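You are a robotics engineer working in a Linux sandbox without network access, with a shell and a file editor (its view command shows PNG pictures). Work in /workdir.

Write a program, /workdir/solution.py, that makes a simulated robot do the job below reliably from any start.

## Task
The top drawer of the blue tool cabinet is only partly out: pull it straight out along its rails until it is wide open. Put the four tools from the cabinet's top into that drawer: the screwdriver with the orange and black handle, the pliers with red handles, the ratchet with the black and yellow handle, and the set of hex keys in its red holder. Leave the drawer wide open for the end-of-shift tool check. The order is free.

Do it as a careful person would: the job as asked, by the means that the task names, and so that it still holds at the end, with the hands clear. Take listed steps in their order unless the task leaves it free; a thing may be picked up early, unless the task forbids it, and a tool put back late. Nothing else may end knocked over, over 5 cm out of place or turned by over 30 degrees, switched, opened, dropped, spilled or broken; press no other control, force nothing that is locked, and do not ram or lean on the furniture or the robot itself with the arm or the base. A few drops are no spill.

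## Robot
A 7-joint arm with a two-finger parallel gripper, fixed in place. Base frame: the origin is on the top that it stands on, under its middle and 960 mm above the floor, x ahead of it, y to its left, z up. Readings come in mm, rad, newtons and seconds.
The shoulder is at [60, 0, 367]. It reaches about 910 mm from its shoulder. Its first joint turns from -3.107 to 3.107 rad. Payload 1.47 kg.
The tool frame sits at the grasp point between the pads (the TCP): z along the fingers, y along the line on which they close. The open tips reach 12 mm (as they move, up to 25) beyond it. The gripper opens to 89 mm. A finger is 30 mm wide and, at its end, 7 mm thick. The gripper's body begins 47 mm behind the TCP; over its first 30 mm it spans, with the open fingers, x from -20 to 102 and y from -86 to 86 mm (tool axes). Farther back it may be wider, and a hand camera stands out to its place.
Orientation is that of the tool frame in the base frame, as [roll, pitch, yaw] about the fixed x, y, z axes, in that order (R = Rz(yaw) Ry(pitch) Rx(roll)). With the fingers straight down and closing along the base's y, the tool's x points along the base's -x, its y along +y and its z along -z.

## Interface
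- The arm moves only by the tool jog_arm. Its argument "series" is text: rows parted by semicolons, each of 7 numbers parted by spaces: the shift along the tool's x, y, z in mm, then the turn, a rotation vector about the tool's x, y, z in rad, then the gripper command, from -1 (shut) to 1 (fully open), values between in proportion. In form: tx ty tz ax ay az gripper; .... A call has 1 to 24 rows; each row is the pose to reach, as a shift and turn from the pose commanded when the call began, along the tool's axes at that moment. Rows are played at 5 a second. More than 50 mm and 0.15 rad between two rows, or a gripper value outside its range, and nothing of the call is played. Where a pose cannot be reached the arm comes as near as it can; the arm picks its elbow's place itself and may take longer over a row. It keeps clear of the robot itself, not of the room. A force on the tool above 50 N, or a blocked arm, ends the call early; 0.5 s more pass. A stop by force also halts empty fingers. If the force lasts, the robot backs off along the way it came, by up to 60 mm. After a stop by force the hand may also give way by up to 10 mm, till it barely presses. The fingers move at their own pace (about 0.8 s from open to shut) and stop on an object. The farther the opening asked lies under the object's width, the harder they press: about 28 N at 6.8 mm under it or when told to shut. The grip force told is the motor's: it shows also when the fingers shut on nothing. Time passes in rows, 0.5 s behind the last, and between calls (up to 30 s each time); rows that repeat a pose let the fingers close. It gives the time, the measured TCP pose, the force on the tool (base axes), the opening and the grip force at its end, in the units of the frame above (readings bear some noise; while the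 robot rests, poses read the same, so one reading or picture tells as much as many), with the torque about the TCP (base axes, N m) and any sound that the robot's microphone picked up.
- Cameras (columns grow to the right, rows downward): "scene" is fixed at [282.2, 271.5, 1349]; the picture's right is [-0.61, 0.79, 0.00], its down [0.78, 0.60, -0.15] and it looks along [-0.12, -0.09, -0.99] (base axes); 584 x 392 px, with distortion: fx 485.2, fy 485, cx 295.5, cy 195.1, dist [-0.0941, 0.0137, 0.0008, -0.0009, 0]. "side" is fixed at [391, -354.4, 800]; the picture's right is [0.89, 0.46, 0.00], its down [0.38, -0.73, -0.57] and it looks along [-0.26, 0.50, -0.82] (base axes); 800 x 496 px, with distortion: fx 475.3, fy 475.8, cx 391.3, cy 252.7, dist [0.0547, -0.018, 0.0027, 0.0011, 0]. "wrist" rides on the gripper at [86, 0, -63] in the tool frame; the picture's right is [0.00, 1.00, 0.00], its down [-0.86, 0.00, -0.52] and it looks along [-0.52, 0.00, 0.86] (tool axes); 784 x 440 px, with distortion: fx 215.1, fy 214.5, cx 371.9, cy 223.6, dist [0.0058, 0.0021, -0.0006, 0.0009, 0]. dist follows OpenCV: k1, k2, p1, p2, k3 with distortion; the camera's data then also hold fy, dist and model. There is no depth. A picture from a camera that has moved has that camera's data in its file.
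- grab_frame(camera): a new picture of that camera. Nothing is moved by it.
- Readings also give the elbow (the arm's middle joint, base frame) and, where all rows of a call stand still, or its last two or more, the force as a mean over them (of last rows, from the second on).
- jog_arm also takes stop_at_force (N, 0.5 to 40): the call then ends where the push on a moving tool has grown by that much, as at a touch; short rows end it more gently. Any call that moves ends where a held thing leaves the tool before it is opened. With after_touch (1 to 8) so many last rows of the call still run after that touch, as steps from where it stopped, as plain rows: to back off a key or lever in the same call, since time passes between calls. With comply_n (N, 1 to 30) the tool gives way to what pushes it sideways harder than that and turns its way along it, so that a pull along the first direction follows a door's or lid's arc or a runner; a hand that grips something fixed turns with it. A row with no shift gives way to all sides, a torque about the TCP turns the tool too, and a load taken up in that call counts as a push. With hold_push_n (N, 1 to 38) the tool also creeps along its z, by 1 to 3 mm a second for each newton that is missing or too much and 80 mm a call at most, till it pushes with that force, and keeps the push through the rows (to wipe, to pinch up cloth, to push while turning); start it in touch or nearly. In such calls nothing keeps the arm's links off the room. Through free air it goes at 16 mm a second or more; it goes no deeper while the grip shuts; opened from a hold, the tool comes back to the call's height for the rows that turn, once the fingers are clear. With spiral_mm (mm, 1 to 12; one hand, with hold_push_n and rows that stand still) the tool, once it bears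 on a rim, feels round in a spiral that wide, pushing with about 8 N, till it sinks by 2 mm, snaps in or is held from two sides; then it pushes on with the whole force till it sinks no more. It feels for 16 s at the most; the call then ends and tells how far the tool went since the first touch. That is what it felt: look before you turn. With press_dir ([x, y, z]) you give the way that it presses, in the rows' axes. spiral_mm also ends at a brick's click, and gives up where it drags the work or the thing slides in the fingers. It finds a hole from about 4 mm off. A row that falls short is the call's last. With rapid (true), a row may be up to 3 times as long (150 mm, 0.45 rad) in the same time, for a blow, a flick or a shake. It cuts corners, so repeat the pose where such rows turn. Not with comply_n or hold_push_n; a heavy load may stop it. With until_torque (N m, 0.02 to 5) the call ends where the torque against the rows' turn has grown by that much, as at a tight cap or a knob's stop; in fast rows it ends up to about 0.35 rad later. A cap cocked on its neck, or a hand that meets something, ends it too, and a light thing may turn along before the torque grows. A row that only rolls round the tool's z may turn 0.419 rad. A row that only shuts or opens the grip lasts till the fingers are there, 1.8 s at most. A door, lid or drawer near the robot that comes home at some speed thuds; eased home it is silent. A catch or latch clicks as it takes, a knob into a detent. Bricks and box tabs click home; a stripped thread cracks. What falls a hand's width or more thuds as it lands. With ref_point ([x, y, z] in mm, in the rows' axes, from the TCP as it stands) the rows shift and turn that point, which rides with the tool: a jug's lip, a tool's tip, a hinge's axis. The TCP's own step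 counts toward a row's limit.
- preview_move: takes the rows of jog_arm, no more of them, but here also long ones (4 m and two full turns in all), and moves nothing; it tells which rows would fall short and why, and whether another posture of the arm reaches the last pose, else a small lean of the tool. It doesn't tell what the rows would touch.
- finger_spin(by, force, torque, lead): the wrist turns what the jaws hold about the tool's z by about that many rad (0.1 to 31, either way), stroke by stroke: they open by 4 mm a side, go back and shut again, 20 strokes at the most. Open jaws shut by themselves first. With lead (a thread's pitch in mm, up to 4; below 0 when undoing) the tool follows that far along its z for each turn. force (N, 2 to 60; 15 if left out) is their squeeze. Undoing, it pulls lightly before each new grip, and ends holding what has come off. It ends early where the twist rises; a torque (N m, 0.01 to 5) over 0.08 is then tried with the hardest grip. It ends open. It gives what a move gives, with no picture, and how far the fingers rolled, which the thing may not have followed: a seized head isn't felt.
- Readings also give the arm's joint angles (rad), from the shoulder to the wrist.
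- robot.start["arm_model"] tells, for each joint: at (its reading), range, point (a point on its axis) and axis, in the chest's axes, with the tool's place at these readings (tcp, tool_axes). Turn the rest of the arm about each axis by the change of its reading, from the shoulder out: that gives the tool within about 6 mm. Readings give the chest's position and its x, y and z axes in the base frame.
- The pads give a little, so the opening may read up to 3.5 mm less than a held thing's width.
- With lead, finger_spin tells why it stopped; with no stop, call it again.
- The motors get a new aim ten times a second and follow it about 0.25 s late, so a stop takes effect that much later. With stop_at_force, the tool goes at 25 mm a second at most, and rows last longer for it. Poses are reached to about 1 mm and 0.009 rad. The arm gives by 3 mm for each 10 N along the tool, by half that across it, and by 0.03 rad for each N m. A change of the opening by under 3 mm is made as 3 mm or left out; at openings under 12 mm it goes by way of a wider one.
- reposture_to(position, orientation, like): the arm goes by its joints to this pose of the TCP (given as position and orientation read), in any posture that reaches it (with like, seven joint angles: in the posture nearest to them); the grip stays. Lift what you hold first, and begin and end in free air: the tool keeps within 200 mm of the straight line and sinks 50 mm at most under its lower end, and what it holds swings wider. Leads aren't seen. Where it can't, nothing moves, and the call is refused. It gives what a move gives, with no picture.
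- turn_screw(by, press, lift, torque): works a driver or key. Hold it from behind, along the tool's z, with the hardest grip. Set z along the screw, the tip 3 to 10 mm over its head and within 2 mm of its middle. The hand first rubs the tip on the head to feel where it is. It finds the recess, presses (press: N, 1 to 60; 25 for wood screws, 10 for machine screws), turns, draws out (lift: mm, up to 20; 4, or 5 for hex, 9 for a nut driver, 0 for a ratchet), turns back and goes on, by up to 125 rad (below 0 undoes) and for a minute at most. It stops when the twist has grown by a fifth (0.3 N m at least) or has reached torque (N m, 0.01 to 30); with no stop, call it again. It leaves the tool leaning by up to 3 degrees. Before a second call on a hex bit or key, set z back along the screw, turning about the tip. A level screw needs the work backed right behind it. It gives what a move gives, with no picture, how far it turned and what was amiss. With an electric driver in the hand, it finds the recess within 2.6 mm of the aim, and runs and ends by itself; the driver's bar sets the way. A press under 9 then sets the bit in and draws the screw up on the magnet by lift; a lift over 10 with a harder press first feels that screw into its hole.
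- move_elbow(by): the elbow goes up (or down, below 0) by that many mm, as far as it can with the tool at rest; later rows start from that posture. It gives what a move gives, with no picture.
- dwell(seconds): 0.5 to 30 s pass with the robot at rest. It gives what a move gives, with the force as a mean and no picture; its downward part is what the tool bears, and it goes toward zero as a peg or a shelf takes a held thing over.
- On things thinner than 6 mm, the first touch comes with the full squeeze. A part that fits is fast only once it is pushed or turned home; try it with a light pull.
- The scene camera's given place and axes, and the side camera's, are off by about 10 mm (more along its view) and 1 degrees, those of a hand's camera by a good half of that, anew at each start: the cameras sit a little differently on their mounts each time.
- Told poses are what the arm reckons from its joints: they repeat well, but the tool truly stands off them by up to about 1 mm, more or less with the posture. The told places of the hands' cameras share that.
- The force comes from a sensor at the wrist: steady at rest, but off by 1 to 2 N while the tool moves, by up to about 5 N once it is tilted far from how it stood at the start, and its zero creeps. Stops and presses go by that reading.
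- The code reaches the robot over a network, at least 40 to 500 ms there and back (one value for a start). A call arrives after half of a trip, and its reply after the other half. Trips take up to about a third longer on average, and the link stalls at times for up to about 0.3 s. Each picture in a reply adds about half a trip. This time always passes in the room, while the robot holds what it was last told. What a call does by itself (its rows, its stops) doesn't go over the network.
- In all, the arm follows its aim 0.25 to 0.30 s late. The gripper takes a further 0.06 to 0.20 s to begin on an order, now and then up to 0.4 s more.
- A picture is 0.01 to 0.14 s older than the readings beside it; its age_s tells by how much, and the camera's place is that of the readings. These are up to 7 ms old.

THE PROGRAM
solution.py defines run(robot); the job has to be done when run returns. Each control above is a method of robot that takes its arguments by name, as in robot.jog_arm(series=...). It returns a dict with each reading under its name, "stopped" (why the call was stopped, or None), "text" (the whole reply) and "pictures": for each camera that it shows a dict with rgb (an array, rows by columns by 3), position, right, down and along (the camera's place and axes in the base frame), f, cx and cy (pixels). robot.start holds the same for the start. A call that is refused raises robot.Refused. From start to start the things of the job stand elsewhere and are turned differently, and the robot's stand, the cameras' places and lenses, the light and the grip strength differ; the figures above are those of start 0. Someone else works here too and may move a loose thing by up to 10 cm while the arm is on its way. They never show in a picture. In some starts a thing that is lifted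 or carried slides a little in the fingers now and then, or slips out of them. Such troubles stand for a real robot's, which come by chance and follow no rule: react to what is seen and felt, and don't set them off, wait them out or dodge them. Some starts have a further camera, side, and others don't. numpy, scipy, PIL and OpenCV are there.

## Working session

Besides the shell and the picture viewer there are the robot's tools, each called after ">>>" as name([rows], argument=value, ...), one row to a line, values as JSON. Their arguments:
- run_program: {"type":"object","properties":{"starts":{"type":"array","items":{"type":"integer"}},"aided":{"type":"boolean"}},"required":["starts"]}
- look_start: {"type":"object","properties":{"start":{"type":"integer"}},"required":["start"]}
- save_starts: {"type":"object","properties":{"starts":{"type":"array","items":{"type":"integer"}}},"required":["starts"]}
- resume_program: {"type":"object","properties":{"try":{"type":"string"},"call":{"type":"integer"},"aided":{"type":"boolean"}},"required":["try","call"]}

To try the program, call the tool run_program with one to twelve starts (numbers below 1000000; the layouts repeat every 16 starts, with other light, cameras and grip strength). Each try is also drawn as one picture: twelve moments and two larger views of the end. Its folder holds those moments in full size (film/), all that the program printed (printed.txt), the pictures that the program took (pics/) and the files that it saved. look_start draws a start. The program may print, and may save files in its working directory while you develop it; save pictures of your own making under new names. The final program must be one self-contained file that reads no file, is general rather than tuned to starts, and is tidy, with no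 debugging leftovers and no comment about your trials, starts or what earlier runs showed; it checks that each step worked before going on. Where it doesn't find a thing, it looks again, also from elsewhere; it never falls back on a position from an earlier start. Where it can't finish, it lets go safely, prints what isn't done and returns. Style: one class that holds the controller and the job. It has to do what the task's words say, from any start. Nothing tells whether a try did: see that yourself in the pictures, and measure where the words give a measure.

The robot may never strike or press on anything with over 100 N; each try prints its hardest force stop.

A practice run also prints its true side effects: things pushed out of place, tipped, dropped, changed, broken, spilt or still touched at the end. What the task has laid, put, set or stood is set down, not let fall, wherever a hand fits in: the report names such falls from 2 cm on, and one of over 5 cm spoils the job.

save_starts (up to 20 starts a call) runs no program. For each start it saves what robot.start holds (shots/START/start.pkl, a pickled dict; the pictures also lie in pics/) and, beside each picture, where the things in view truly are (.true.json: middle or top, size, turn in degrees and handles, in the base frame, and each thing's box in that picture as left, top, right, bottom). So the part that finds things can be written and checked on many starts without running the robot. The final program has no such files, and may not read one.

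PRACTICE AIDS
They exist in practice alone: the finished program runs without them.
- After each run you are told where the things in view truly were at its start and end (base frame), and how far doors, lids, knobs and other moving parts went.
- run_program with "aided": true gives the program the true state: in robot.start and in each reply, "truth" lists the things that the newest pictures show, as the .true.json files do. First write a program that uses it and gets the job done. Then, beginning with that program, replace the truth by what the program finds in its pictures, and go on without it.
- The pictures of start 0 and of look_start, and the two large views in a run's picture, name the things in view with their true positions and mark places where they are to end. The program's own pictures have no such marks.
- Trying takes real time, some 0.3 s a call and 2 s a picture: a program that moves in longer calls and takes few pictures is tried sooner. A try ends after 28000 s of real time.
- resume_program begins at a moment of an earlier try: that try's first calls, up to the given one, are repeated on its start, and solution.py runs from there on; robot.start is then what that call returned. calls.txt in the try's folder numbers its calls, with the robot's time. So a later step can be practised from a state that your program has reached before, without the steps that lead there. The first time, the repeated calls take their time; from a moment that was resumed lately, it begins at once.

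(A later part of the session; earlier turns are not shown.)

View /workdir/shots/5/pics/000_side.png

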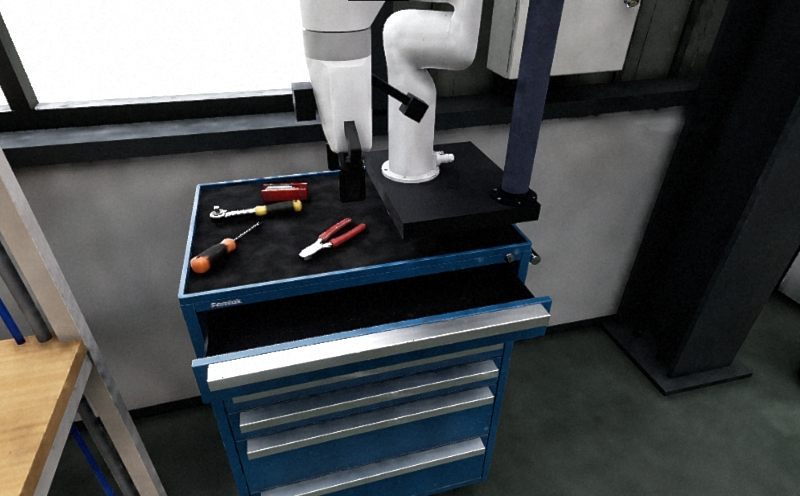

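View /workdir/shots/6/pics/000_side.png

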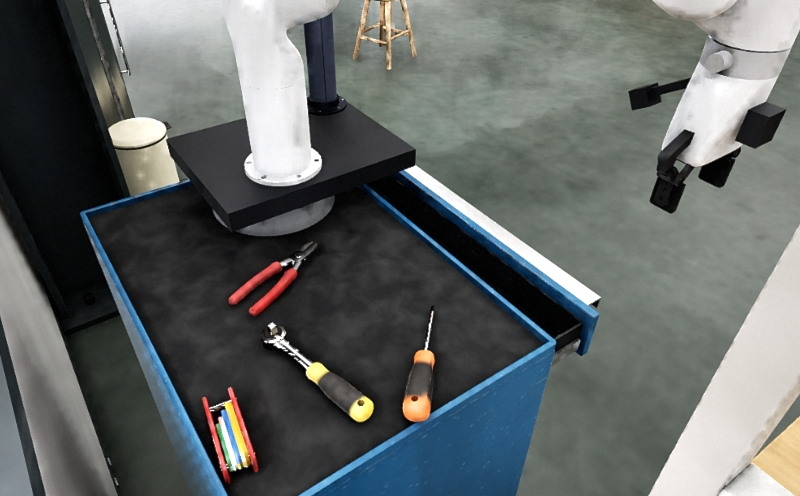

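```bash
mkdir -p /workdir/dev; cd /workdir; cat > dev/lib.py <<'E'
import pickle,json,glob,cv2,numpy as np
def load(i): return pickle.load(open(f'/workdir/shots/{i}/start.pkl','rb'))
def truth(i):
    th={}
    for f in glob.glob(f'/workdir/shots/{i}/pics/*.true.json'):
        for t in json.load(open(f))['things']: th[t['name']]=t
    return th
def loadpic(path):
    p=json.load(open(path[:-4]+'.json')); p['rgb']=cv2.imread(path)[:,:,::-1].copy(); return p
def project(p,P):
    P=np.asarray(P,float); d=P-np.asarray(p['position'])
    z=d@np.asarray(p['along']); z=np.where(z>1,z,np.nan)
    x=d@np.asarray(p['right'])/z; y=d@np.asarray(p['down'])/z
    k1,k2,p1,p2,k3=p.get('dist',[0]*5); r2=x*x+y*y
    s=1+k1*r2+k2*r2**2+k3*r2**3
    u=p['f']*(x*s+2*p1*x*y+p2*(r2+2*x*x))+p['cx']; v=p.get('fy',p['f'])*(y*s+p1*(r2+2*y*y)+2*p2*x*y)+p['cy']
    return np.stack([u,v],-1)
def ray(p,uv):
    K=np.array([[p['f'],0,p['cx']],[0,p.get('fy',p['f']),p['cy']],[0,0,1]])
    n=cv2.undistortPoints(np.asarray(uv,float).reshape(-1,1,2),K,np.asarray(p['dist'],float)).reshape(-1,2)
    return n[:,:1]*np.asarray(p['right'])+n[:,1:]*np.asarray(p['down'])+np.asarray(p['along'])
def onplane(p,uv,z):
    r=ray(p,uv); o=np.asarray(p['position']); return o+r*((z-o[2])/r[:,2:])
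def ortho(p,z,x0,x1,y0,y1,res=1.0,T=None):
    xs=np.arange(x0,x1,res); ys=np.arange(y1,y0,-res)
    X,Y=np.meshgrid(xs,ys); P=np.stack([X,Y,np.full_like(X,z,dtype=float)],-1)
    if T is not None: P=P@T[:3,:3].T+T[:3,3]
    uv=np.nan_to_num(project(p,P),nan=-1).astype(np.float32)
    return cv2.remap(p['rgb'],uv[...,0],uv[...,1],cv2.INTER_CUBIC)
def grid(im,x0,y1,res,step=100):
    im=im.copy(); h,w=im.shape[:2]
    for x in range(int(np.ceil(x0/step))*step,int(x0+w*res),step):
        c=int((x-x0)/res); im[::4,c]=(0,255,0); cv2.putText(im,str(x),(c+2,10),0,0.35,(0,255,0),1)
    for y in range(int(y1//step)*step,int(y1-h*res),-step):
        r=int((y1-y)/res); im[r,::4]=(0,255,0); cv2.putText(im,str(y),(2,r+10),0,0.35,(0,255,0),1)
    return im
def gam(im,g=0.6): return (255*(im/255.)**g).astype(np.uint8)
def save(name,im): cv2.imwrite(f'/workdir/pics/{name}.png',im[:,:,::-1])
def tile(ims,n):
    ims=list(ims)
    while len(ims)%n: ims.append(np.zeros_like(ims[0]))
    return np.vstack([np.hstack(ims[r:r+n]) for r in range(0,len(ims),n)])
def cabT(i):
    d=truth(i)['top tool cabinet drawer']; a=np.array(d['axis']);a/=np.linalg.norm(a); b=np.array([a[1],-a[0],0]); h=np.array(d['handles'][0]);h[2]=0
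    T=np.eye(4);T[:3,0]=b;T[:3,1]=a;T[:3,3]=h; return T
E
cd dev; python3 -c "
from lib import *
ims=[]
for i in range(16):
    s=load(i); im=grid(gam(ortho(s['pictures']['side'],100,-250,250,-250,250,1.25),0.5),-250,250,1.25); cv2.putText(im,str(i),(40,45),0,0.8,(255,255,0),2); ims.append(im)
save('plate',tile(ims,4))
"
```

```text
(no output)
```

View /workdir/pics/plate.png

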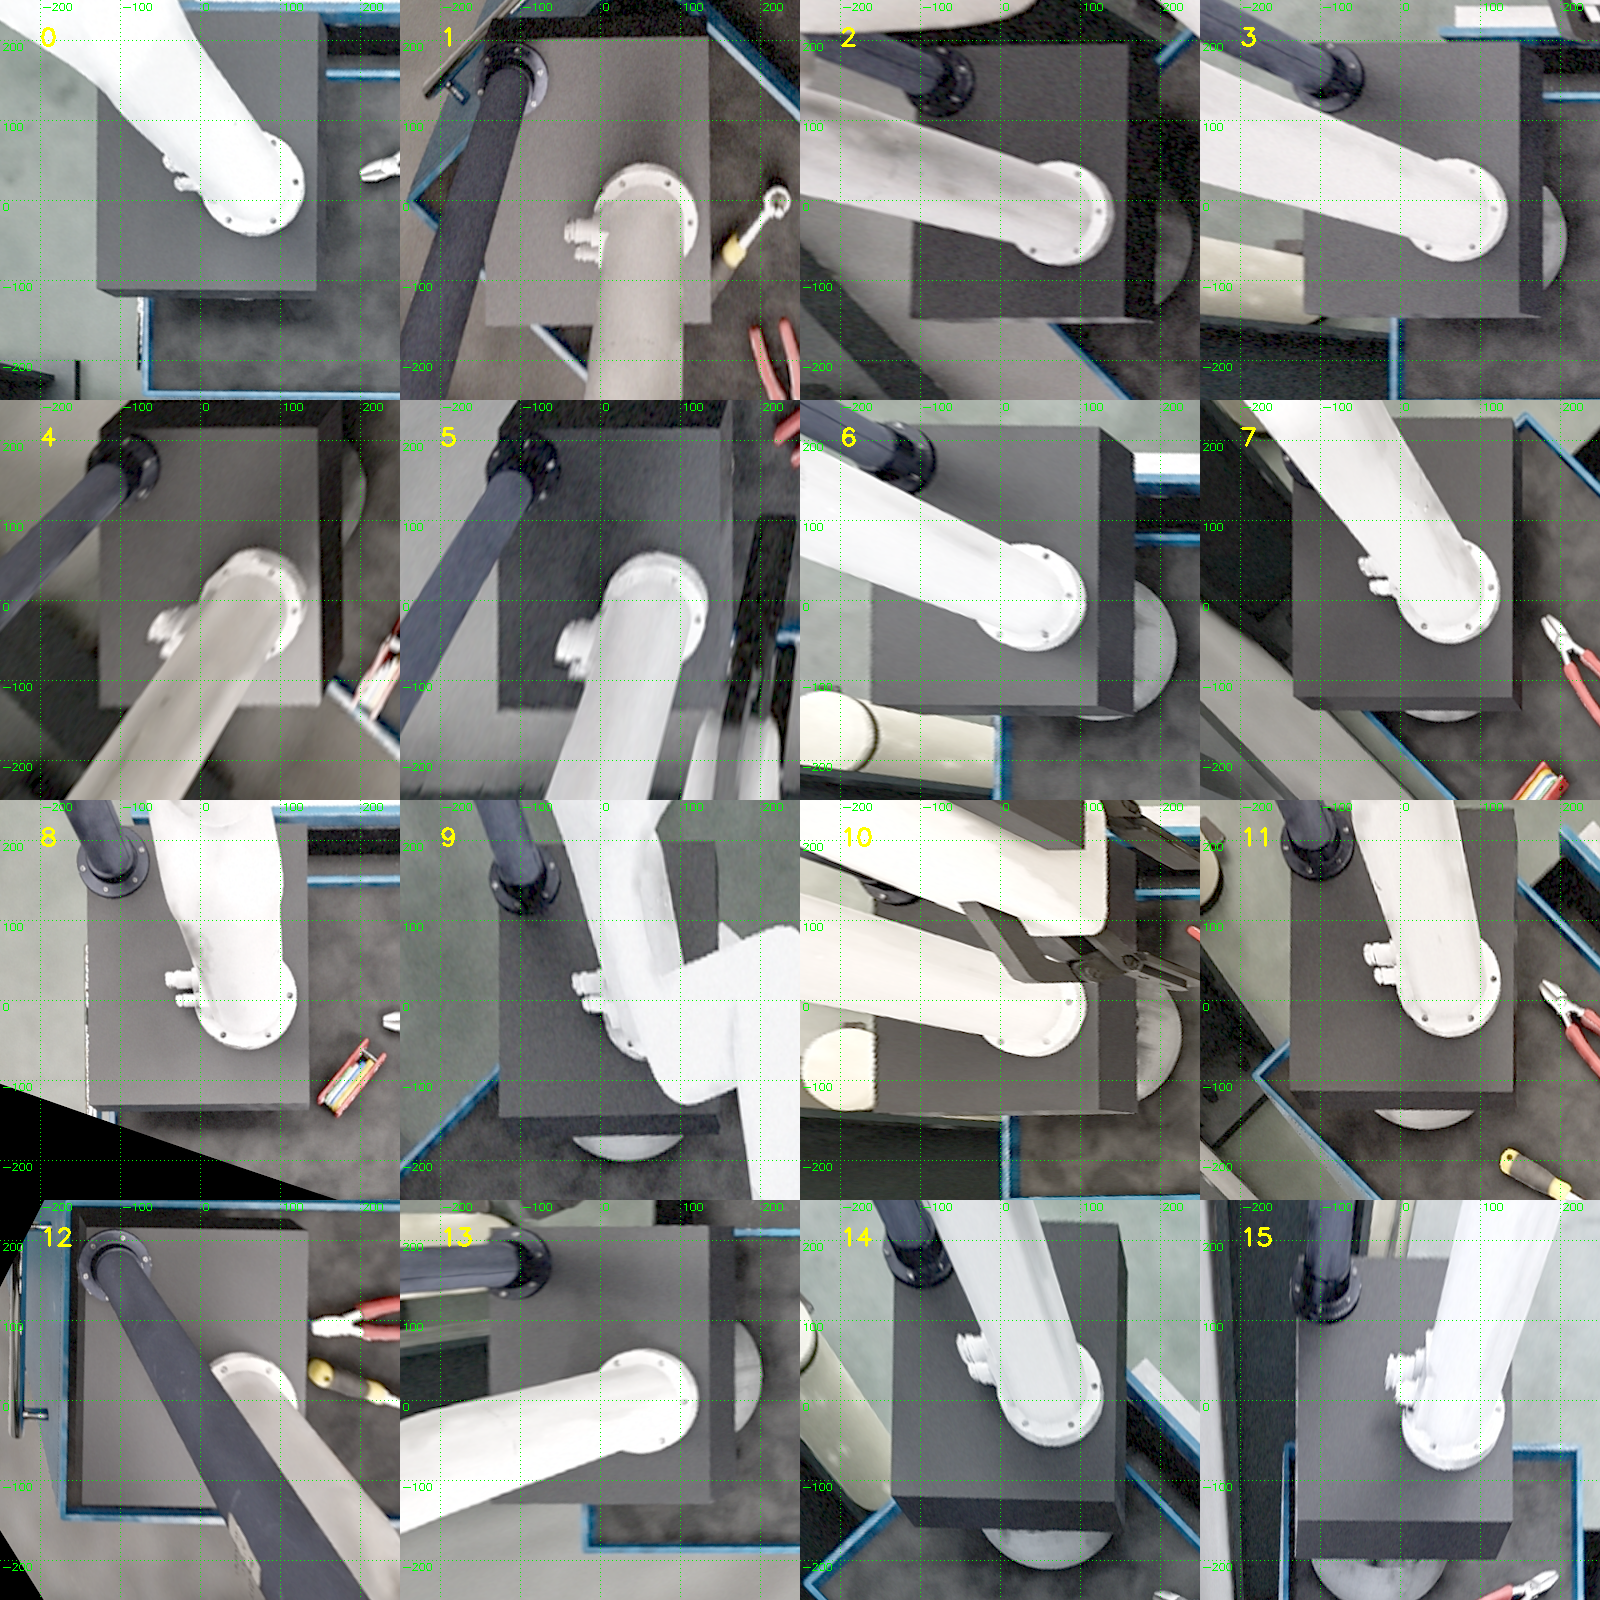

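```bash
cd /workdir/dev; python3 -c "
from lib import *
ims=[]
for i,c in [(1,'scene'),(2,'scene'),(4,'scene'),(5,'scene'),(12,'scene'),(8,'side')]:
    s=load(i); im=grid(gam(ortho(s['pictures'][c],5,-500,700,-800,300,2,cabT(i)),0.6),-500,300,2); cv2.putText(im,str(i),(40,45),0,0.8,(255,255,0),2); ims.append(im)
save('cab',tile(ims,3))
"
```

```text
(no output)
```

View /workdir/pics/cab.png

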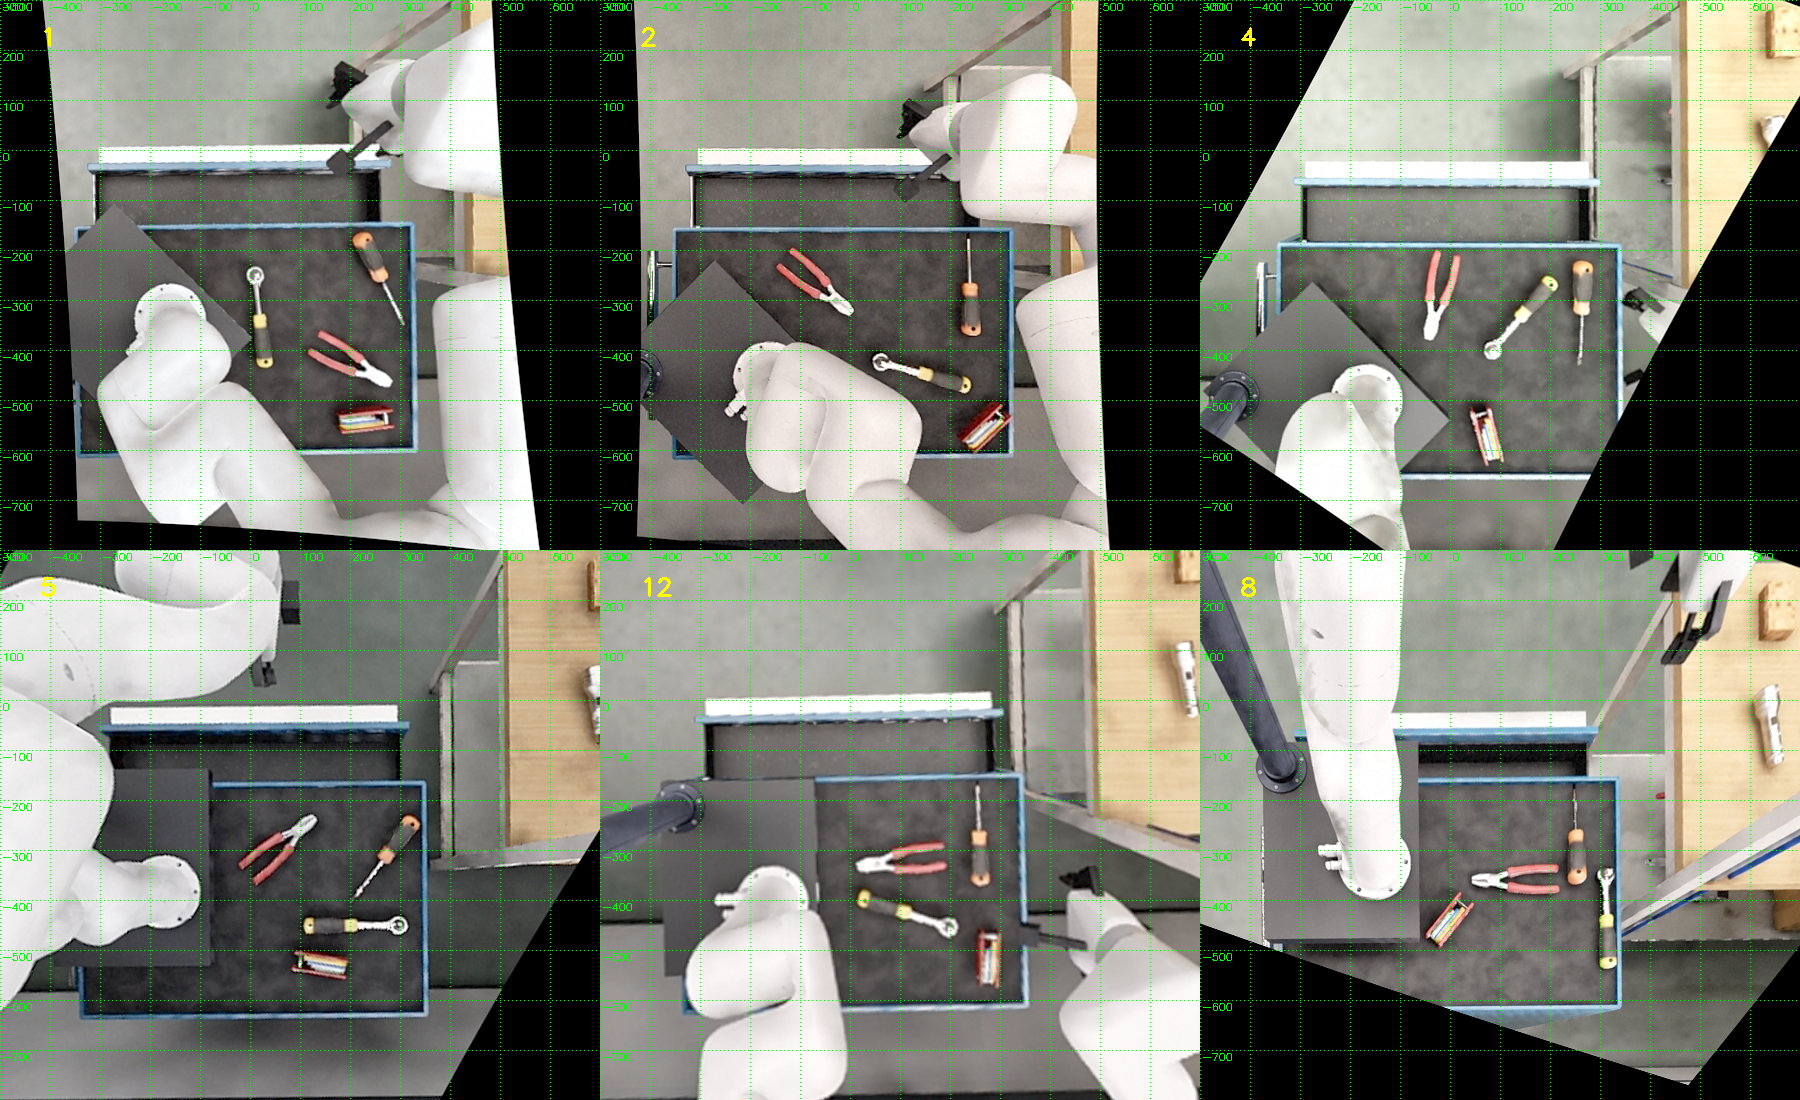

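```bash
cd /workdir; cat > dev/base.py <<'E'
import numpy as np, cv2, pickle
from scipy.spatial.transform import Rotation as Rot
def down(yaw,tilt=0.0):
    """tool x along yaw"""
    c,s=np.cos(yaw),np.sin(yaw)
    R=np.array([[c,s,0],[s,-c,0],[0,0,-1.0]])
    return R@Rot.from_rotvec([0,tilt,0]).as_matrix()
class B:
    def __init__(s,robot):
        s.r=robot; s.take(robot.start); s.g=1.0
    def take(s,rep):
        s.rep=rep; s.p=np.array(rep['position'],float); s.R=Rot.from_euler('xyz',rep['orientation']).as_matrix(); s.q=np.array(rep['joint angles']); return rep
    def rows(s,p,R,g,step=45,astep=0.14):
        d=s.R.T@(np.array(p,float)-s.p); w=Rot.from_matrix(s.R.T@R).as_rotvec()
        n=max(1,int(np.ceil(max(np.linalg.norm(d)/step,np.linalg.norm(w)/astep))))
        return [np.r_[d*k/n,w*k/n,g] for k in range(1,n+1)]
    def txt(s,rows): return '; '.join(' '.join(f'{v:.4f}' for v in r) for r in rows)
    def go(s,p,R=None,g=None,step=45,verbose=False,**kw):
        R=s.R if R is None else R; s.g=s.g if g is None else g
        while True:
            rows=s.rows(p,R,s.g,step)
            rep=s.take(s.r.jog_arm(series=s.txt(rows[:24]),**kw))
            if verbose: print(rep['text'],list(rep['pictures']))
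            else: print('go',np.round(p),'->',s.p,'q',s.q,'F',rep['contact_force'],'w',rep['gripper_width'],rep['stopped'],'t',rep['time_s'])
            if len(rows)<=24 or rep['stopped']: return rep
E
cat dev/base.py > solution.py; cat >> solution.py <<'E'
def run(robot):
    b=B(robot)
    print([m for m in dir(robot) if not m.startswith('_')])
    pi=np.pi
    b.go([300,380,200],down(pi),verbose=True)
    r=robot.grab_frame(camera='wrist'); print(r.keys(), r['text'])
    r=robot.preview_move(series='0 0 50 0 0 0 1; 100 -300 150 0 0 0 1; 150 -380 200 0 0 0 1'); print(r)
    b.go([300,380,60],down(pi)); robot.grab_frame(camera='wrist')
    b.go([300,380,60],down(pi/2+0.01)); robot.grab_frame(camera='wrist')
    b.go([300,450,-20],down(pi/2+0.01,-0.5)); robot.grab_frame(camera='wrist')
    b.go([300,380,200],down(pi/2+0.01))
    b.go([350,0,200],down(pi/2+0.01)); robot.grab_frame(camera='wrist')
    b.go([400,0,200],down(pi)); robot.grab_frame(camera='wrist'); robot.grab_frame(camera='scene')
    b.go([400,0,100],down(pi)); robot.grab_frame(camera='wrist')
    # probe mat, rim, handle, drawer floor
    b.go([360,0,50],down(pi),g=-1)
    b.go([360,0,0],stop_at_force=4,step=10,verbose=True)
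    b.go([360,0,70]); b.go([360,206,70]); b.go([360,206,0],stop_at_force=4,step=10)
    b.go([360,206,70]); b.go([360,360,30]); b.go([360,360,-60],stop_at_force=4,step=10)
    b.go([360,360,30]); b.go([360,335,30]); b.go([360,335,-60],stop_at_force=4,step=10)
    b.go([360,335,100])
E
```

```text
(no output)
```

>>> run_program(starts=[0], aided=true)

```text
start 0: the program ran to its end; ended at 45 s after 29 calls; force stops 0; side effects: none; picture: runs/002_start0/film.png
truly, at the start (base frame, mm): top tool cabinet drawer middle [200.0, 209.0, -88.0], slid to 130.0 (shut 0.0, open 375.0); cross screwdriver middle [471.0, 94.0, 15.0], turned -112.0 degrees; pliers middle [247.0, 97.0, 8.0], turned -160.0 degrees; ratchet middle [390.0, -120.0, 16.0], turned 129.0 degrees; hex key set middle [259.0, -118.0, 14.0], turned 88.0 degrees
truly, at the end (base frame, mm): top tool cabinet drawer middle [200.0, 209.0, -88.0], slid to 130.4 (shut 0.0, open 375.0); cross screwdriver middle [471.0, 94.0, 15.0], turned -112.0 degrees; pliers middle [247.0, 97.0, 8.0], turned -160.0 degrees; ratchet middle [390.0, -120.0, 16.0], turned 129.0 degrees; hex key set middle [259.0, -118.0, 14.0], turned 88.0 degrees
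truly, parts that move: top tool cabinet drawer slides from 0 (shut) to 375 (open) mm: 130 at the start, 130 to 130.4 on the way, 130.4 at the end; second tool cabinet drawer slides from 0 (shut) to 375 (open) mm: 0 at the start, 0 to 0 on the way, 0 at the end
74] F [0.2, 0.2, 0.0] w 88.8 None t 22.0
go [360   0  50] -> [ 3.593e+02 -1.000e-01  4.950e+01] q [ 1.871 -0.607 -2.169  2.683 -1.408  0.489 -2.152] F [0.2, 0.5, 0.3] w 0.0 None t 24.4
time_s: 26.6
position: [360.0, -0.2, 24.4]
orientation: [3.134, 0.002, -3.138]
contact_force: [-0.4, -0.3, 1.3]
torque: [-0.03, 0.05, 0.0]
gripper_width: 0.0
finger_force: 21.7
joint angles: [1.965, -0.696, -2.286, 2.628, -1.548, 0.499, -2.053]
elbow: [179.2, -183.1, 569.9]
joints allow a turn about the tool's z of: [5.061, -0.873]
chest position: [-0.0, 0.1, 367.0]
chest axes: [[1.0, 0.0, 0.0], [0.0, 1.0, 0.0], [0.0, 0.0, 1.0]]
stopped in row 4: the force on the tool changed by as much as was asked; the commanded pose now lies on the row's line, as far along as the tool got []
go [360   0  70] -> [359.9   0.5  70.2] q [ 1.789 -0.515 -2.059  2.723 -1.251  0.468 -2.262] F [0.4, -0.6, 0.1] w 0.0 None t 27.8
go [360 206  70] -> [359.8 206.2  68.4] q [ 2.499 -0.71  -2.07   2.508 -1.241  0.648 -1.676] F [0.1, -0.2, -0.1] w 0.0 None t 29.8
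go [360 206   0] -> [360.3 205.   34.4] q [ 2.592 -0.801 -2.199  2.461 -1.388  0.63  -1.588] F [0.1, -0.1, 0.6] w 0.0 stopped in row 5: the force on the tool changed by as much as was asked; the commanded pose now lies on the row's line, as far along as the tool got t 32.3
go [360 206  70] -> [360.4 206.1  69.8] q [ 2.487 -0.719 -2.056  2.51  -1.25   0.658 -1.672] F [0.1, 0.2, 0.4] w 0.0 None t 33.3
go [360 360  30] -> [359.7 359.5  30.8] q [ 2.972 -1.086 -2.112  2.101 -1.351  0.887 -1.428] F [0.1, -0.1, 0.0] w 0.0 None t 35.7
go [360 360 -60] -> [360.1 359.8  -7.6] q [ 2.965 -1.244 -2.119  2.049 -1.503  0.942 -1.388] F [0.7, 0.3, 0.1] w 0.0 stopped in row 5: the force on the tool changed by as much as was asked; the commanded pose now lies on the row's line, as far along as the tool got t 38.4
go [360 360  30] -> [359.9 361.   29.3] q [ 2.923 -1.183 -2.04   2.091 -1.429  0.983 -1.41 ] F [0.3, 0.1, 0.4] w 0.0 None t 40.2
go [360 335  30] -> [360.  334.9  30.9] q [ 2.85  -1.141 -2.049  2.164 -1.436  0.948 -1.421] F [0.1, 0.1, -0.1] w 0.0 None t 41.2
go [360 335 -60] -> [359.8 335.   -5.2] q [ 2.897 -1.208 -2.126  2.117 -1.513  0.92  -1.395] F [0.1, -0.4, 1.3] w 0.0 stopped in row 5: the force on the tool changed by as much as was asked; the commanded pose now lies on the row's line, as far along as the tool got t 43.8
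go [360 335 100] -> [358.9 334.3 100. ] q [ 2.745 -1.044 -1.871  2.22  -1.283  1.033 -1.48 ] F [-0.1, 0.0, 0.0] w 0.0 None t 45.2
```

```bash
cd /workdir/runs/002_start0; ls . pics; head -c 5000 printed.txt; head -20 calls.txt | cut -c1-200
```

```text
.:
calls.txt
film
film.png
pics
printed.txt
solution.py

pics:
000_scene.json
000_scene.png
000_side.json
000_side.png
000_wrist.json
000_wrist.png
002_wrist.json
002_wrist.png
005_wrist.json
005_wrist.png
008_wrist.json
008_wrist.png
010_wrist.json
010_wrist.png
014_wrist.json
014_wrist.png
016_wrist.json
016_wrist.png
017_scene.json
017_scene.png
019_wrist.json
019_wrist.png
['Refused', 'start']
time_s: 1.3
position: [300.5, 380.2, 200.2]
orientation: [3.14, 0.0, -3.141]
contact_force: [0.2, 0.4, 0.4]
torque: [-0.05, 0.03, 0.0]
gripper_width: 88.8
finger_force: 0.0
joint angles: [0.932, 0.122, 0.075, 2.292, -0.012, 0.726, -2.126]
elbow: [108.9, 72.9, 650.9]
joints allow a turn about the tool's z of: [5.236, -0.873]
chest position: [-0.0, 0.1, 367.0]
chest axes: [[1.0, 0.0, 0.0], [0.0, 1.0, 0.0], [0.0, 0.0, 1.0]] []
dict_keys(['stopped', 'text', 'taken', 'truth', 'pictures']) taken
{'stopped': None, 'text': "would fall short: row 3 (row 3: the arm would meet the robot's body; short by 107.0 mm and 0.0 rad; no clear posture reaches the last pose from here)", 'would fall short': "row 3 (row 3: the arm would meet the robot's body; short by 107.0 mm and 0.0 rad; no clear posture reaches the last pose from here)", 'truth': [{'name': 'top tool cabinet drawer', 'centre': [200.0, 209.0, -88.0], 'handles': [[200.0, 372.0, -48.0]], 'moves': 'slides', 'axis': [0.0, 1.0, 0.0], 'now': 130.0, 'shut_open': [0.0, 375.0]}, {'name': 'cross screwdriver', 'centre': [471.0, 94.0, 15.0], 'size': [204.0, 34.0, 31.0], 'yaw': -112.0, 'tilt': 0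, 'foot_top_z': [0.0, 31.0], 'handles': [[492.0, 146.0, 15.0]]}, {'name': 'pliers', 'centre': [247.0, 97.0, 8.0], 'size': [173.0, 40.0, 16.0], 'yaw': -160.0, 'tilt': 1, 'foot_top_z': [-2.0, 17.0], 'handles': [[287.0, 103.0, 7.0]]}, {'name': 'ratchet', 'centre': [390.0, -120.0, 16.0], 'size': [199.0, 34.0, 32.0], 'yaw': 129.0, 'tilt': 0, 'foot_top_z': [0.0, 32.0], 'handles': [[423.0, -161.0, 12.0]]}, {'name': 'hex key set', 'centre': [259.0, -118.0, 14.0], 'size': [105.0, 36.0, 28.0], 'yaw': 88.0, 'tilt': 0, 'foot_top_z': [0.0, 28.0]}], 'pictures': {}}
go [300 380  60] -> [300.1 380.1  59.8] q [ 0.962  0.485  0.04   2.304 -0.052  0.354 -2.096] F [-0.1, 0.4, -0.2] w 88.8 None t 3.6
go [300 380  60] -> [299.4 379.5  60.2] q [ 1.297  0.503 -0.25   2.297  0.323  0.377 -0.805] F [0.0, 0.2, 0.1] w 88.8 None t 7.2
go [300 450 -20] -> [300.4 450.7 -19.4] q [ 1.431  1.115 -0.349  1.431  0.145  1.1   -0.478] F [0.8, 0.7, 0.7] w 88.8 None t 9.3
go [300 380 200] -> [300.7 379.1 199.6] q [ 1.466  0.14  -0.466  2.29   0.098  0.733 -0.651] F [0.4, 0.3, 0.1] w 88.8 None t 11.9
go [350   0 200] -> [350.4   1.2 199.1] q [ 0.824 -0.59  -0.897  2.805 -0.618  0.836 -1.115] F [0.2, -0.4, 0.1] w 88.8 None t 15.3
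go [400   0 200] -> [399.4  -0.8 199. ] q [ 1.255 -0.668 -1.279  2.62  -0.827  0.941 -2.519] F [0.0, -0.1, -0.2] w 88.8 None t 19.7
go [400   0 100] -> [401.   -0.  100.5] q [ 1.728 -0.553 -1.894  2.625 -1.072  0.607 -2.374] F [0.2, 0.2, 0.0] w 88.8 None t 22.0
go [360   0  50] -> [ 3.593e+02 -1.000e-01  4.950e+01] q [ 1.871 -0.607 -2.169  2.683 -1.408  0.489 -2.152] F [0.2, 0.5, 0.3] w 0.0 None t 24.4
time_s: 26.6
position: [360.0, -0.2, 24.4]
orientation: [3.134, 0.002, -3.138]
contact_force: [-0.4, -0.3, 1.3]
torque: [-0.03, 0.05, 0.0]
gripper_width: 0.0
finger_force: 21.7
joint angles: [1.965, -0.696, -2.286, 2.628, -1.548, 0.499, -2.053]
elbow: [179.2, -183.1, 569.9]
joints allow a turn about the tool's z of: [5.061, -0.873]
chest position: [-0.0, 0.1, 367.0]
chest axes: [[1.0, 0.0, 0.0], [0.0, 1.0, 0.0], [0.0, 0.0, 1.0]]
stopped in row 4: the force on the tool changed by as much as was asked; the commanded pose now lies on the row's line, as far along as the tool got []
go [360   0  70] -> [359.9   0.5  70.2] q [ 1.789 -0.515 -2.059  2.723 -1.251  0.468 -2.262] F [0.4, -0.6, 0.1] w 0.0 None t 27.8
go [360 206  70] -> [359.8 206.2  68.4] q [ 2.499 -0.71  -2.07   2.508 -1.241  0.648 -1.676] F [0.1, -0.2, -0.1] w 0.0 None t 29.8
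go [360 206   0] -> [360.3 205.   34.4] q [ 2.592 -0.801 -2.199  2.461 -1.388  0.63  -1.588] F [0.1, -0.1, 0.6] w 0.0 stopped in row 5: the force on the tool changed by as much as was asked; the commanded pose now lies on the row's line, as far along as the tool got t 32.3
go [360 206  70] -> [360.4 206.1  69.8] q [ 2.487 -0.719 -2.056  2.51  -1.25   0.658 -1.672] F [0.1, 0.2, 0.4] w 0.0 None t 33.3
go [360 360  30] -> [359.7 359.5  30.8] q [ 2.972 -1.086 -2.112  2.101 -1.351  0.887 -1.428] F [0.1, -0.1, 0.0] w 0.0 None t 35.7
go [360 360 -60] -> [360.1 359.8  -7.6] q [ 2.965 -1.244 -2.119  2.049 -1.503  0.942 -1.388] F [0.7, 0.3, 0.1] w 0.0 stopped in row 5: the force on the tool changed by as much as was asked; the commanded pose now lies on the row's line, as far along as the tool got t 38.4
go [360 360  30] -> [359.9 361.   29.3] q [ 2.923 -1.183 -2.04   2.091 -1.429  0.983 -1.41 ] F [0.3, 0.1, 0.4] w 0.0 None t 40.2
go [360 335  30] -> [360.  334.9  30.9] q [ 2.85  -1.141 -2.049  2.164 -1.436  0.948 -1.421] F [0.1, 0.1, -0.1] w 0.0 None t 41.2
go [360 335 -60] -> [359.8 335.   -5.2] q [ 2.897 -1.208 -2.126  2.117 -1.513  0.92  -1.395] F [0.1, -0.4, 1.3] w 0.0 stopped in row 5: the force on the tool changed by as much as was asked; the commanded pose now lies on the row's line, as far along as the tool got t 43.8
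go [360 335 100] -> [358.9 334.3 1001 1.3 s jog_arm
2 1.6 s grab_frame
3 2.0 s preview_move
4 3.6 s jog_arm
5 3.9 s grab_frame
6 7.2 s jog_arm
7 7.5 s grab_frame
8 9.3 s jog_arm
9 9.6 s grab_frame
10 11.9 s jog_arm
11 15.3 s jog_arm
12 15.6 s grab_frame
13 19.7 s jog_arm
14 20.0 s grab_frame
15 20.4 s grab_frame
16 22.0 s jog_arm
17 22.3 s grab_frame
18 24.4 s jog_arm
19 26.6 s jog_arm
20 27.8 s jog_arm
```

```bash
cd /workdir/dev; python3 -c "
from lib import *
ims=[loadpic(f'/workdir/runs/002_start0/pics/{n}_wrist.png')['rgb'] for n in ['005','008','010','014','016','019']]
save('t',tile(ims,2))"
```

```text
(no output)
```

View /workdir/pics/t.png

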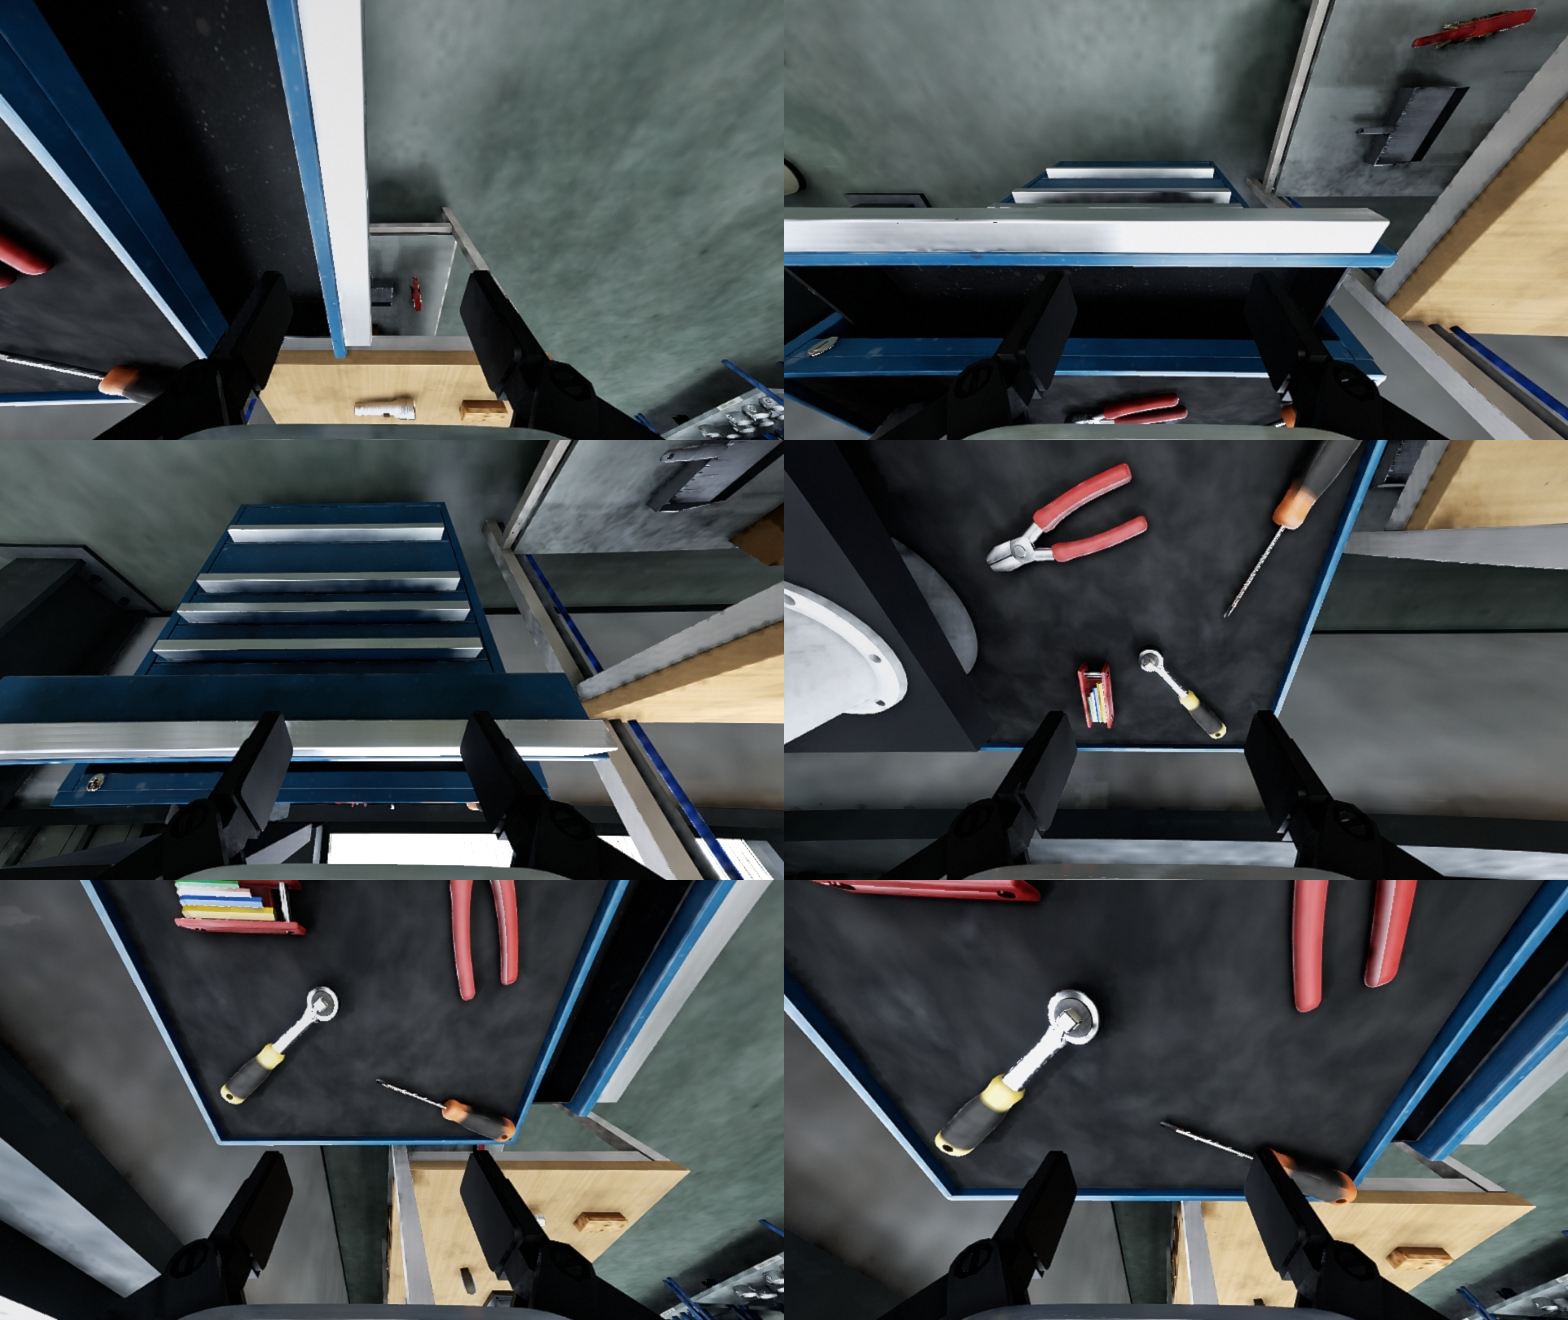

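View /workdir/runs/002_start0/film.png

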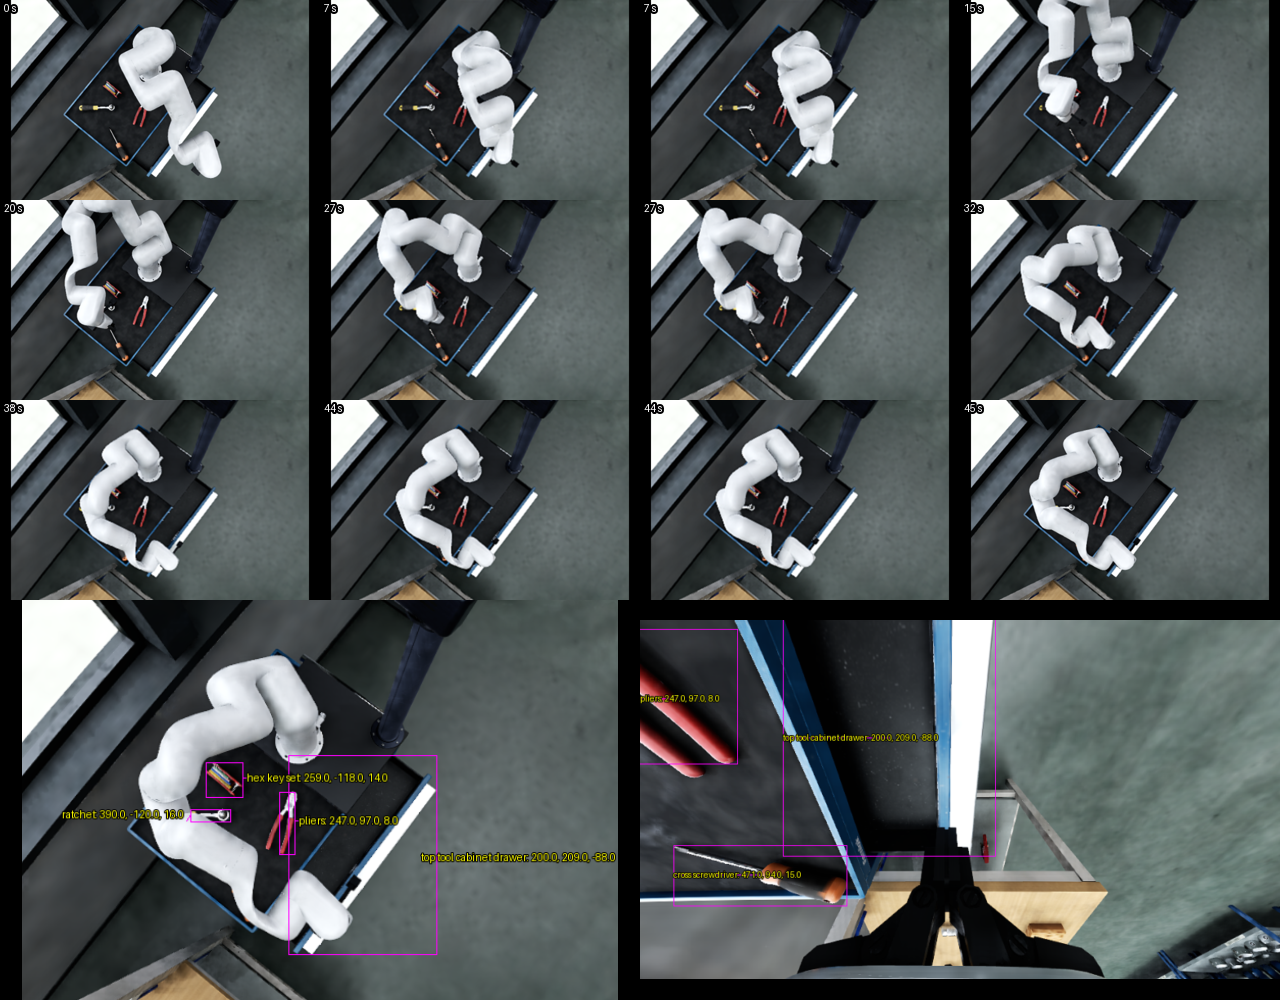

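```bash
cd /workdir; cat dev/base.py > solution.py; cat >> solution.py <<'E'
def run(robot):
    b=B(robot); pi=np.pi
    b.go([260,352,60],down(pi))
    b.go([260,352,-35],stop_at_force=8,step=20)
    b.go([260,352,-35],g=-1); r=b.take(robot.dwell(seconds=1)); print(r['gripper_width'],r['finger_force'],r['contact_force'],r['position'])
    robot.grab_frame(camera='wrist')
    for y in (400,500,560):
        b.go([260,y,-35],step=15)
    r=b.go([260,620,-35],step=5,stop_at_force=15,verbose=True)
    r=b.take(robot.dwell(seconds=1)); print(r['contact_force'],r['position'])
    robot.grab_frame(camera='wrist')
    b.go(b.p,g=0.8); b.go(b.p+[0,0,100])
    robot.grab_frame(camera='scene');robot.grab_frame(camera='side')
    b.go([300,400,200]); robot.grab_frame(camera='wrist')
    b.go([300,400,0],g=-1); robot.grab_frame(camera='wrist')
    for g in (-1,-0.6,-0.3,0,0.3,0.6,1):
        b.go([300,400,-75],g=g); robot.dwell(seconds=0.7); b.go([300,400,-130],stop_at_force=4,step=10)
    b.go([300,400,200])
    robot.grab_frame(camera='scene');robot.grab_frame(camera='side')
    r=b.take(robot.reposture_to(position=[480,0,200],orientation=[pi,0,pi],like=[0,0,0,2.2,0,0.9,3.0])); print(r['text'])
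    b.go([480,0,200],down(pi/2)); robot.grab_frame(camera='wrist')
    b.go([480,0,200],down(0.0)); robot.grab_frame(camera='wrist')
    def prev(p,R):
        rows=[]
        for dz in (120,60,30,0):
            rows.append(np.r_[b.R.T@(np.array(p)+[0,0,dz]-b.p),Rot.from_matrix(b.R.T@R).as_rotvec(),0.3])
        return robot.preview_move(series=b.txt(rows))['text']
    for p in ([180,0,26],[200,0,26],[230,0,26],[260,0,26],[300,0,26],[200,-100,26],[180,-140,26],[200,130,26]):
        for yaw in (0,60,90,150,-150,-90,-60):
            print(p,yaw,prev(p,down(np.radians(yaw))))
E
```

```text
(no output)
```

>>> run_program(starts=[0])

```text
start 0: the program ran to its end; ended at 95 s after 104 calls; force stops 0; side effects: none; picture: runs/003_start0/film.png
truly, at the start (base frame, mm): top tool cabinet drawer middle [200.0, 209.0, -88.0], slid to 130.0 (shut 0.0, open 375.0); cross screwdriver middle [471.0, 94.0, 15.0], turned -112.0 degrees; pliers middle [247.0, 97.0, 8.0], turned -160.0 degrees; ratchet middle [390.0, -120.0, 16.0], turned 129.0 degrees; hex key set middle [259.0, -118.0, 14.0], turned 88.0 degrees
truly, at the end (base frame, mm): top tool cabinet drawer middle [200.0, 454.0, -88.0], slid to 374.8 (shut 0.0, open 375.0); cross screwdriver middle [471.0, 94.0, 15.0], turned -112.0 degrees; top tool cabinet drawer inside top [200.0, 364.0, -108.0], turned -180.0 degrees; pliers middle [247.0, 97.0, 8.0], turned -160.0 degrees; ratchet middle [390.0, -120.0, 16.0], turned 129.0 degrees; hex key set middle [259.0, -118.0, 14.0], turned 88.0 degrees
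truly, parts that move: top tool cabinet drawer slides from 0 (shut) to 375 (open) mm: 130 at the start, 130 to 374.8 on the way, 374.8 at the end
he tool turned by [-0.07, 0.262, 0.0] rad about the base axes)
[180, -140, 26] -150 would fall short: row 1, 2, 3, 4 (row 1: the arm would meet the robot's body; short by 49.0 mm and 0.209 rad; no clear posture reaches the last pose from here; it does with the tool turned by [-0.122, 0.227, 0.0] rad about the base axes)
[180, -140, 26] -90 would fall short: row 1, 2, 3, 4 (row 1: the arm would meet the robot's body; short by 49.0 mm and 0.349 rad; no clear posture reaches the last pose from here; it does with the tool turned by [0.192, 0.192, 0.0] rad about the base axes)
[180, -140, 26] -60 would fall short: row 1, 2, 3, 4 (row 1: the arm would meet the robot's body; short by 50.0 mm and 0.436 rad; another posture of the arm reaches the last pose)
[200, 130, 26] 0 would fall short: row 1, 2, 3, 4 (row 1: joint 7 at its end (1 is at the shoulder); short by 312.0 mm and 2.304 rad; another posture of the arm reaches the last pose)
[200, 130, 26] 60 would fall short: row 1, 2, 3, 4 (row 1: joint 7 at its end (1 is at the shoulder); short by 312.0 mm and 1.257 rad; no clear posture reaches the last pose from here; it does with the tool turned by [0.14, 0.227, 0.0] rad about the base axes)
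[200, 130, 26] 90 would fall short: row 1, 2, 3, 4 (row 1: joint 7 at its end (1 is at the shoulder); short by 312.0 mm and 0.733 rad; no clear posture reaches the last pose from here; it does with the tool turned by [0.0, 0.524, 0.0] rad about the base axes)
[200, 130, 26] 150 would fall short: row 1, 2, 3, 4 (row 1: joint 2, 7 at its end (1 is at the shoulder); short by 142.0 mm and 0.14 rad; no clear posture reaches the last pose from here; it does with the tool turned by [-0.07, 0.262, 0.0] rad about the base axes)
[200, 130, 26] -150 would fall short: row 1, 2, 3, 4 (row 1: the arm would meet the robot's body; short by 84.0 mm and 0.367 rad; no clear posture reaches the last pose from here; it does with the tool turned by [-0.244, 0.07, 0.0] rad about the base axes)
[200, 130, 26] -90 would fall short: row 1, 2, 3, 4 (row 1: the arm would meet the robot's body; short by 80.0 mm and 0.611 rad; no clear posture reaches the last pose from here; it does with the tool turned by [-0.367, 0.367, 0.0] rad about the base axes)
[200, 130, 26] -60 would fall short: row 1, 2, 3, 4 (row 1: the arm would meet the robot's body; short by 78.0 mm and 0.733 rad; no clear posture reaches the last pose from here; it does with the tool turned by [-0.122, 0.227, 0.0] rad about the base axes)
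```

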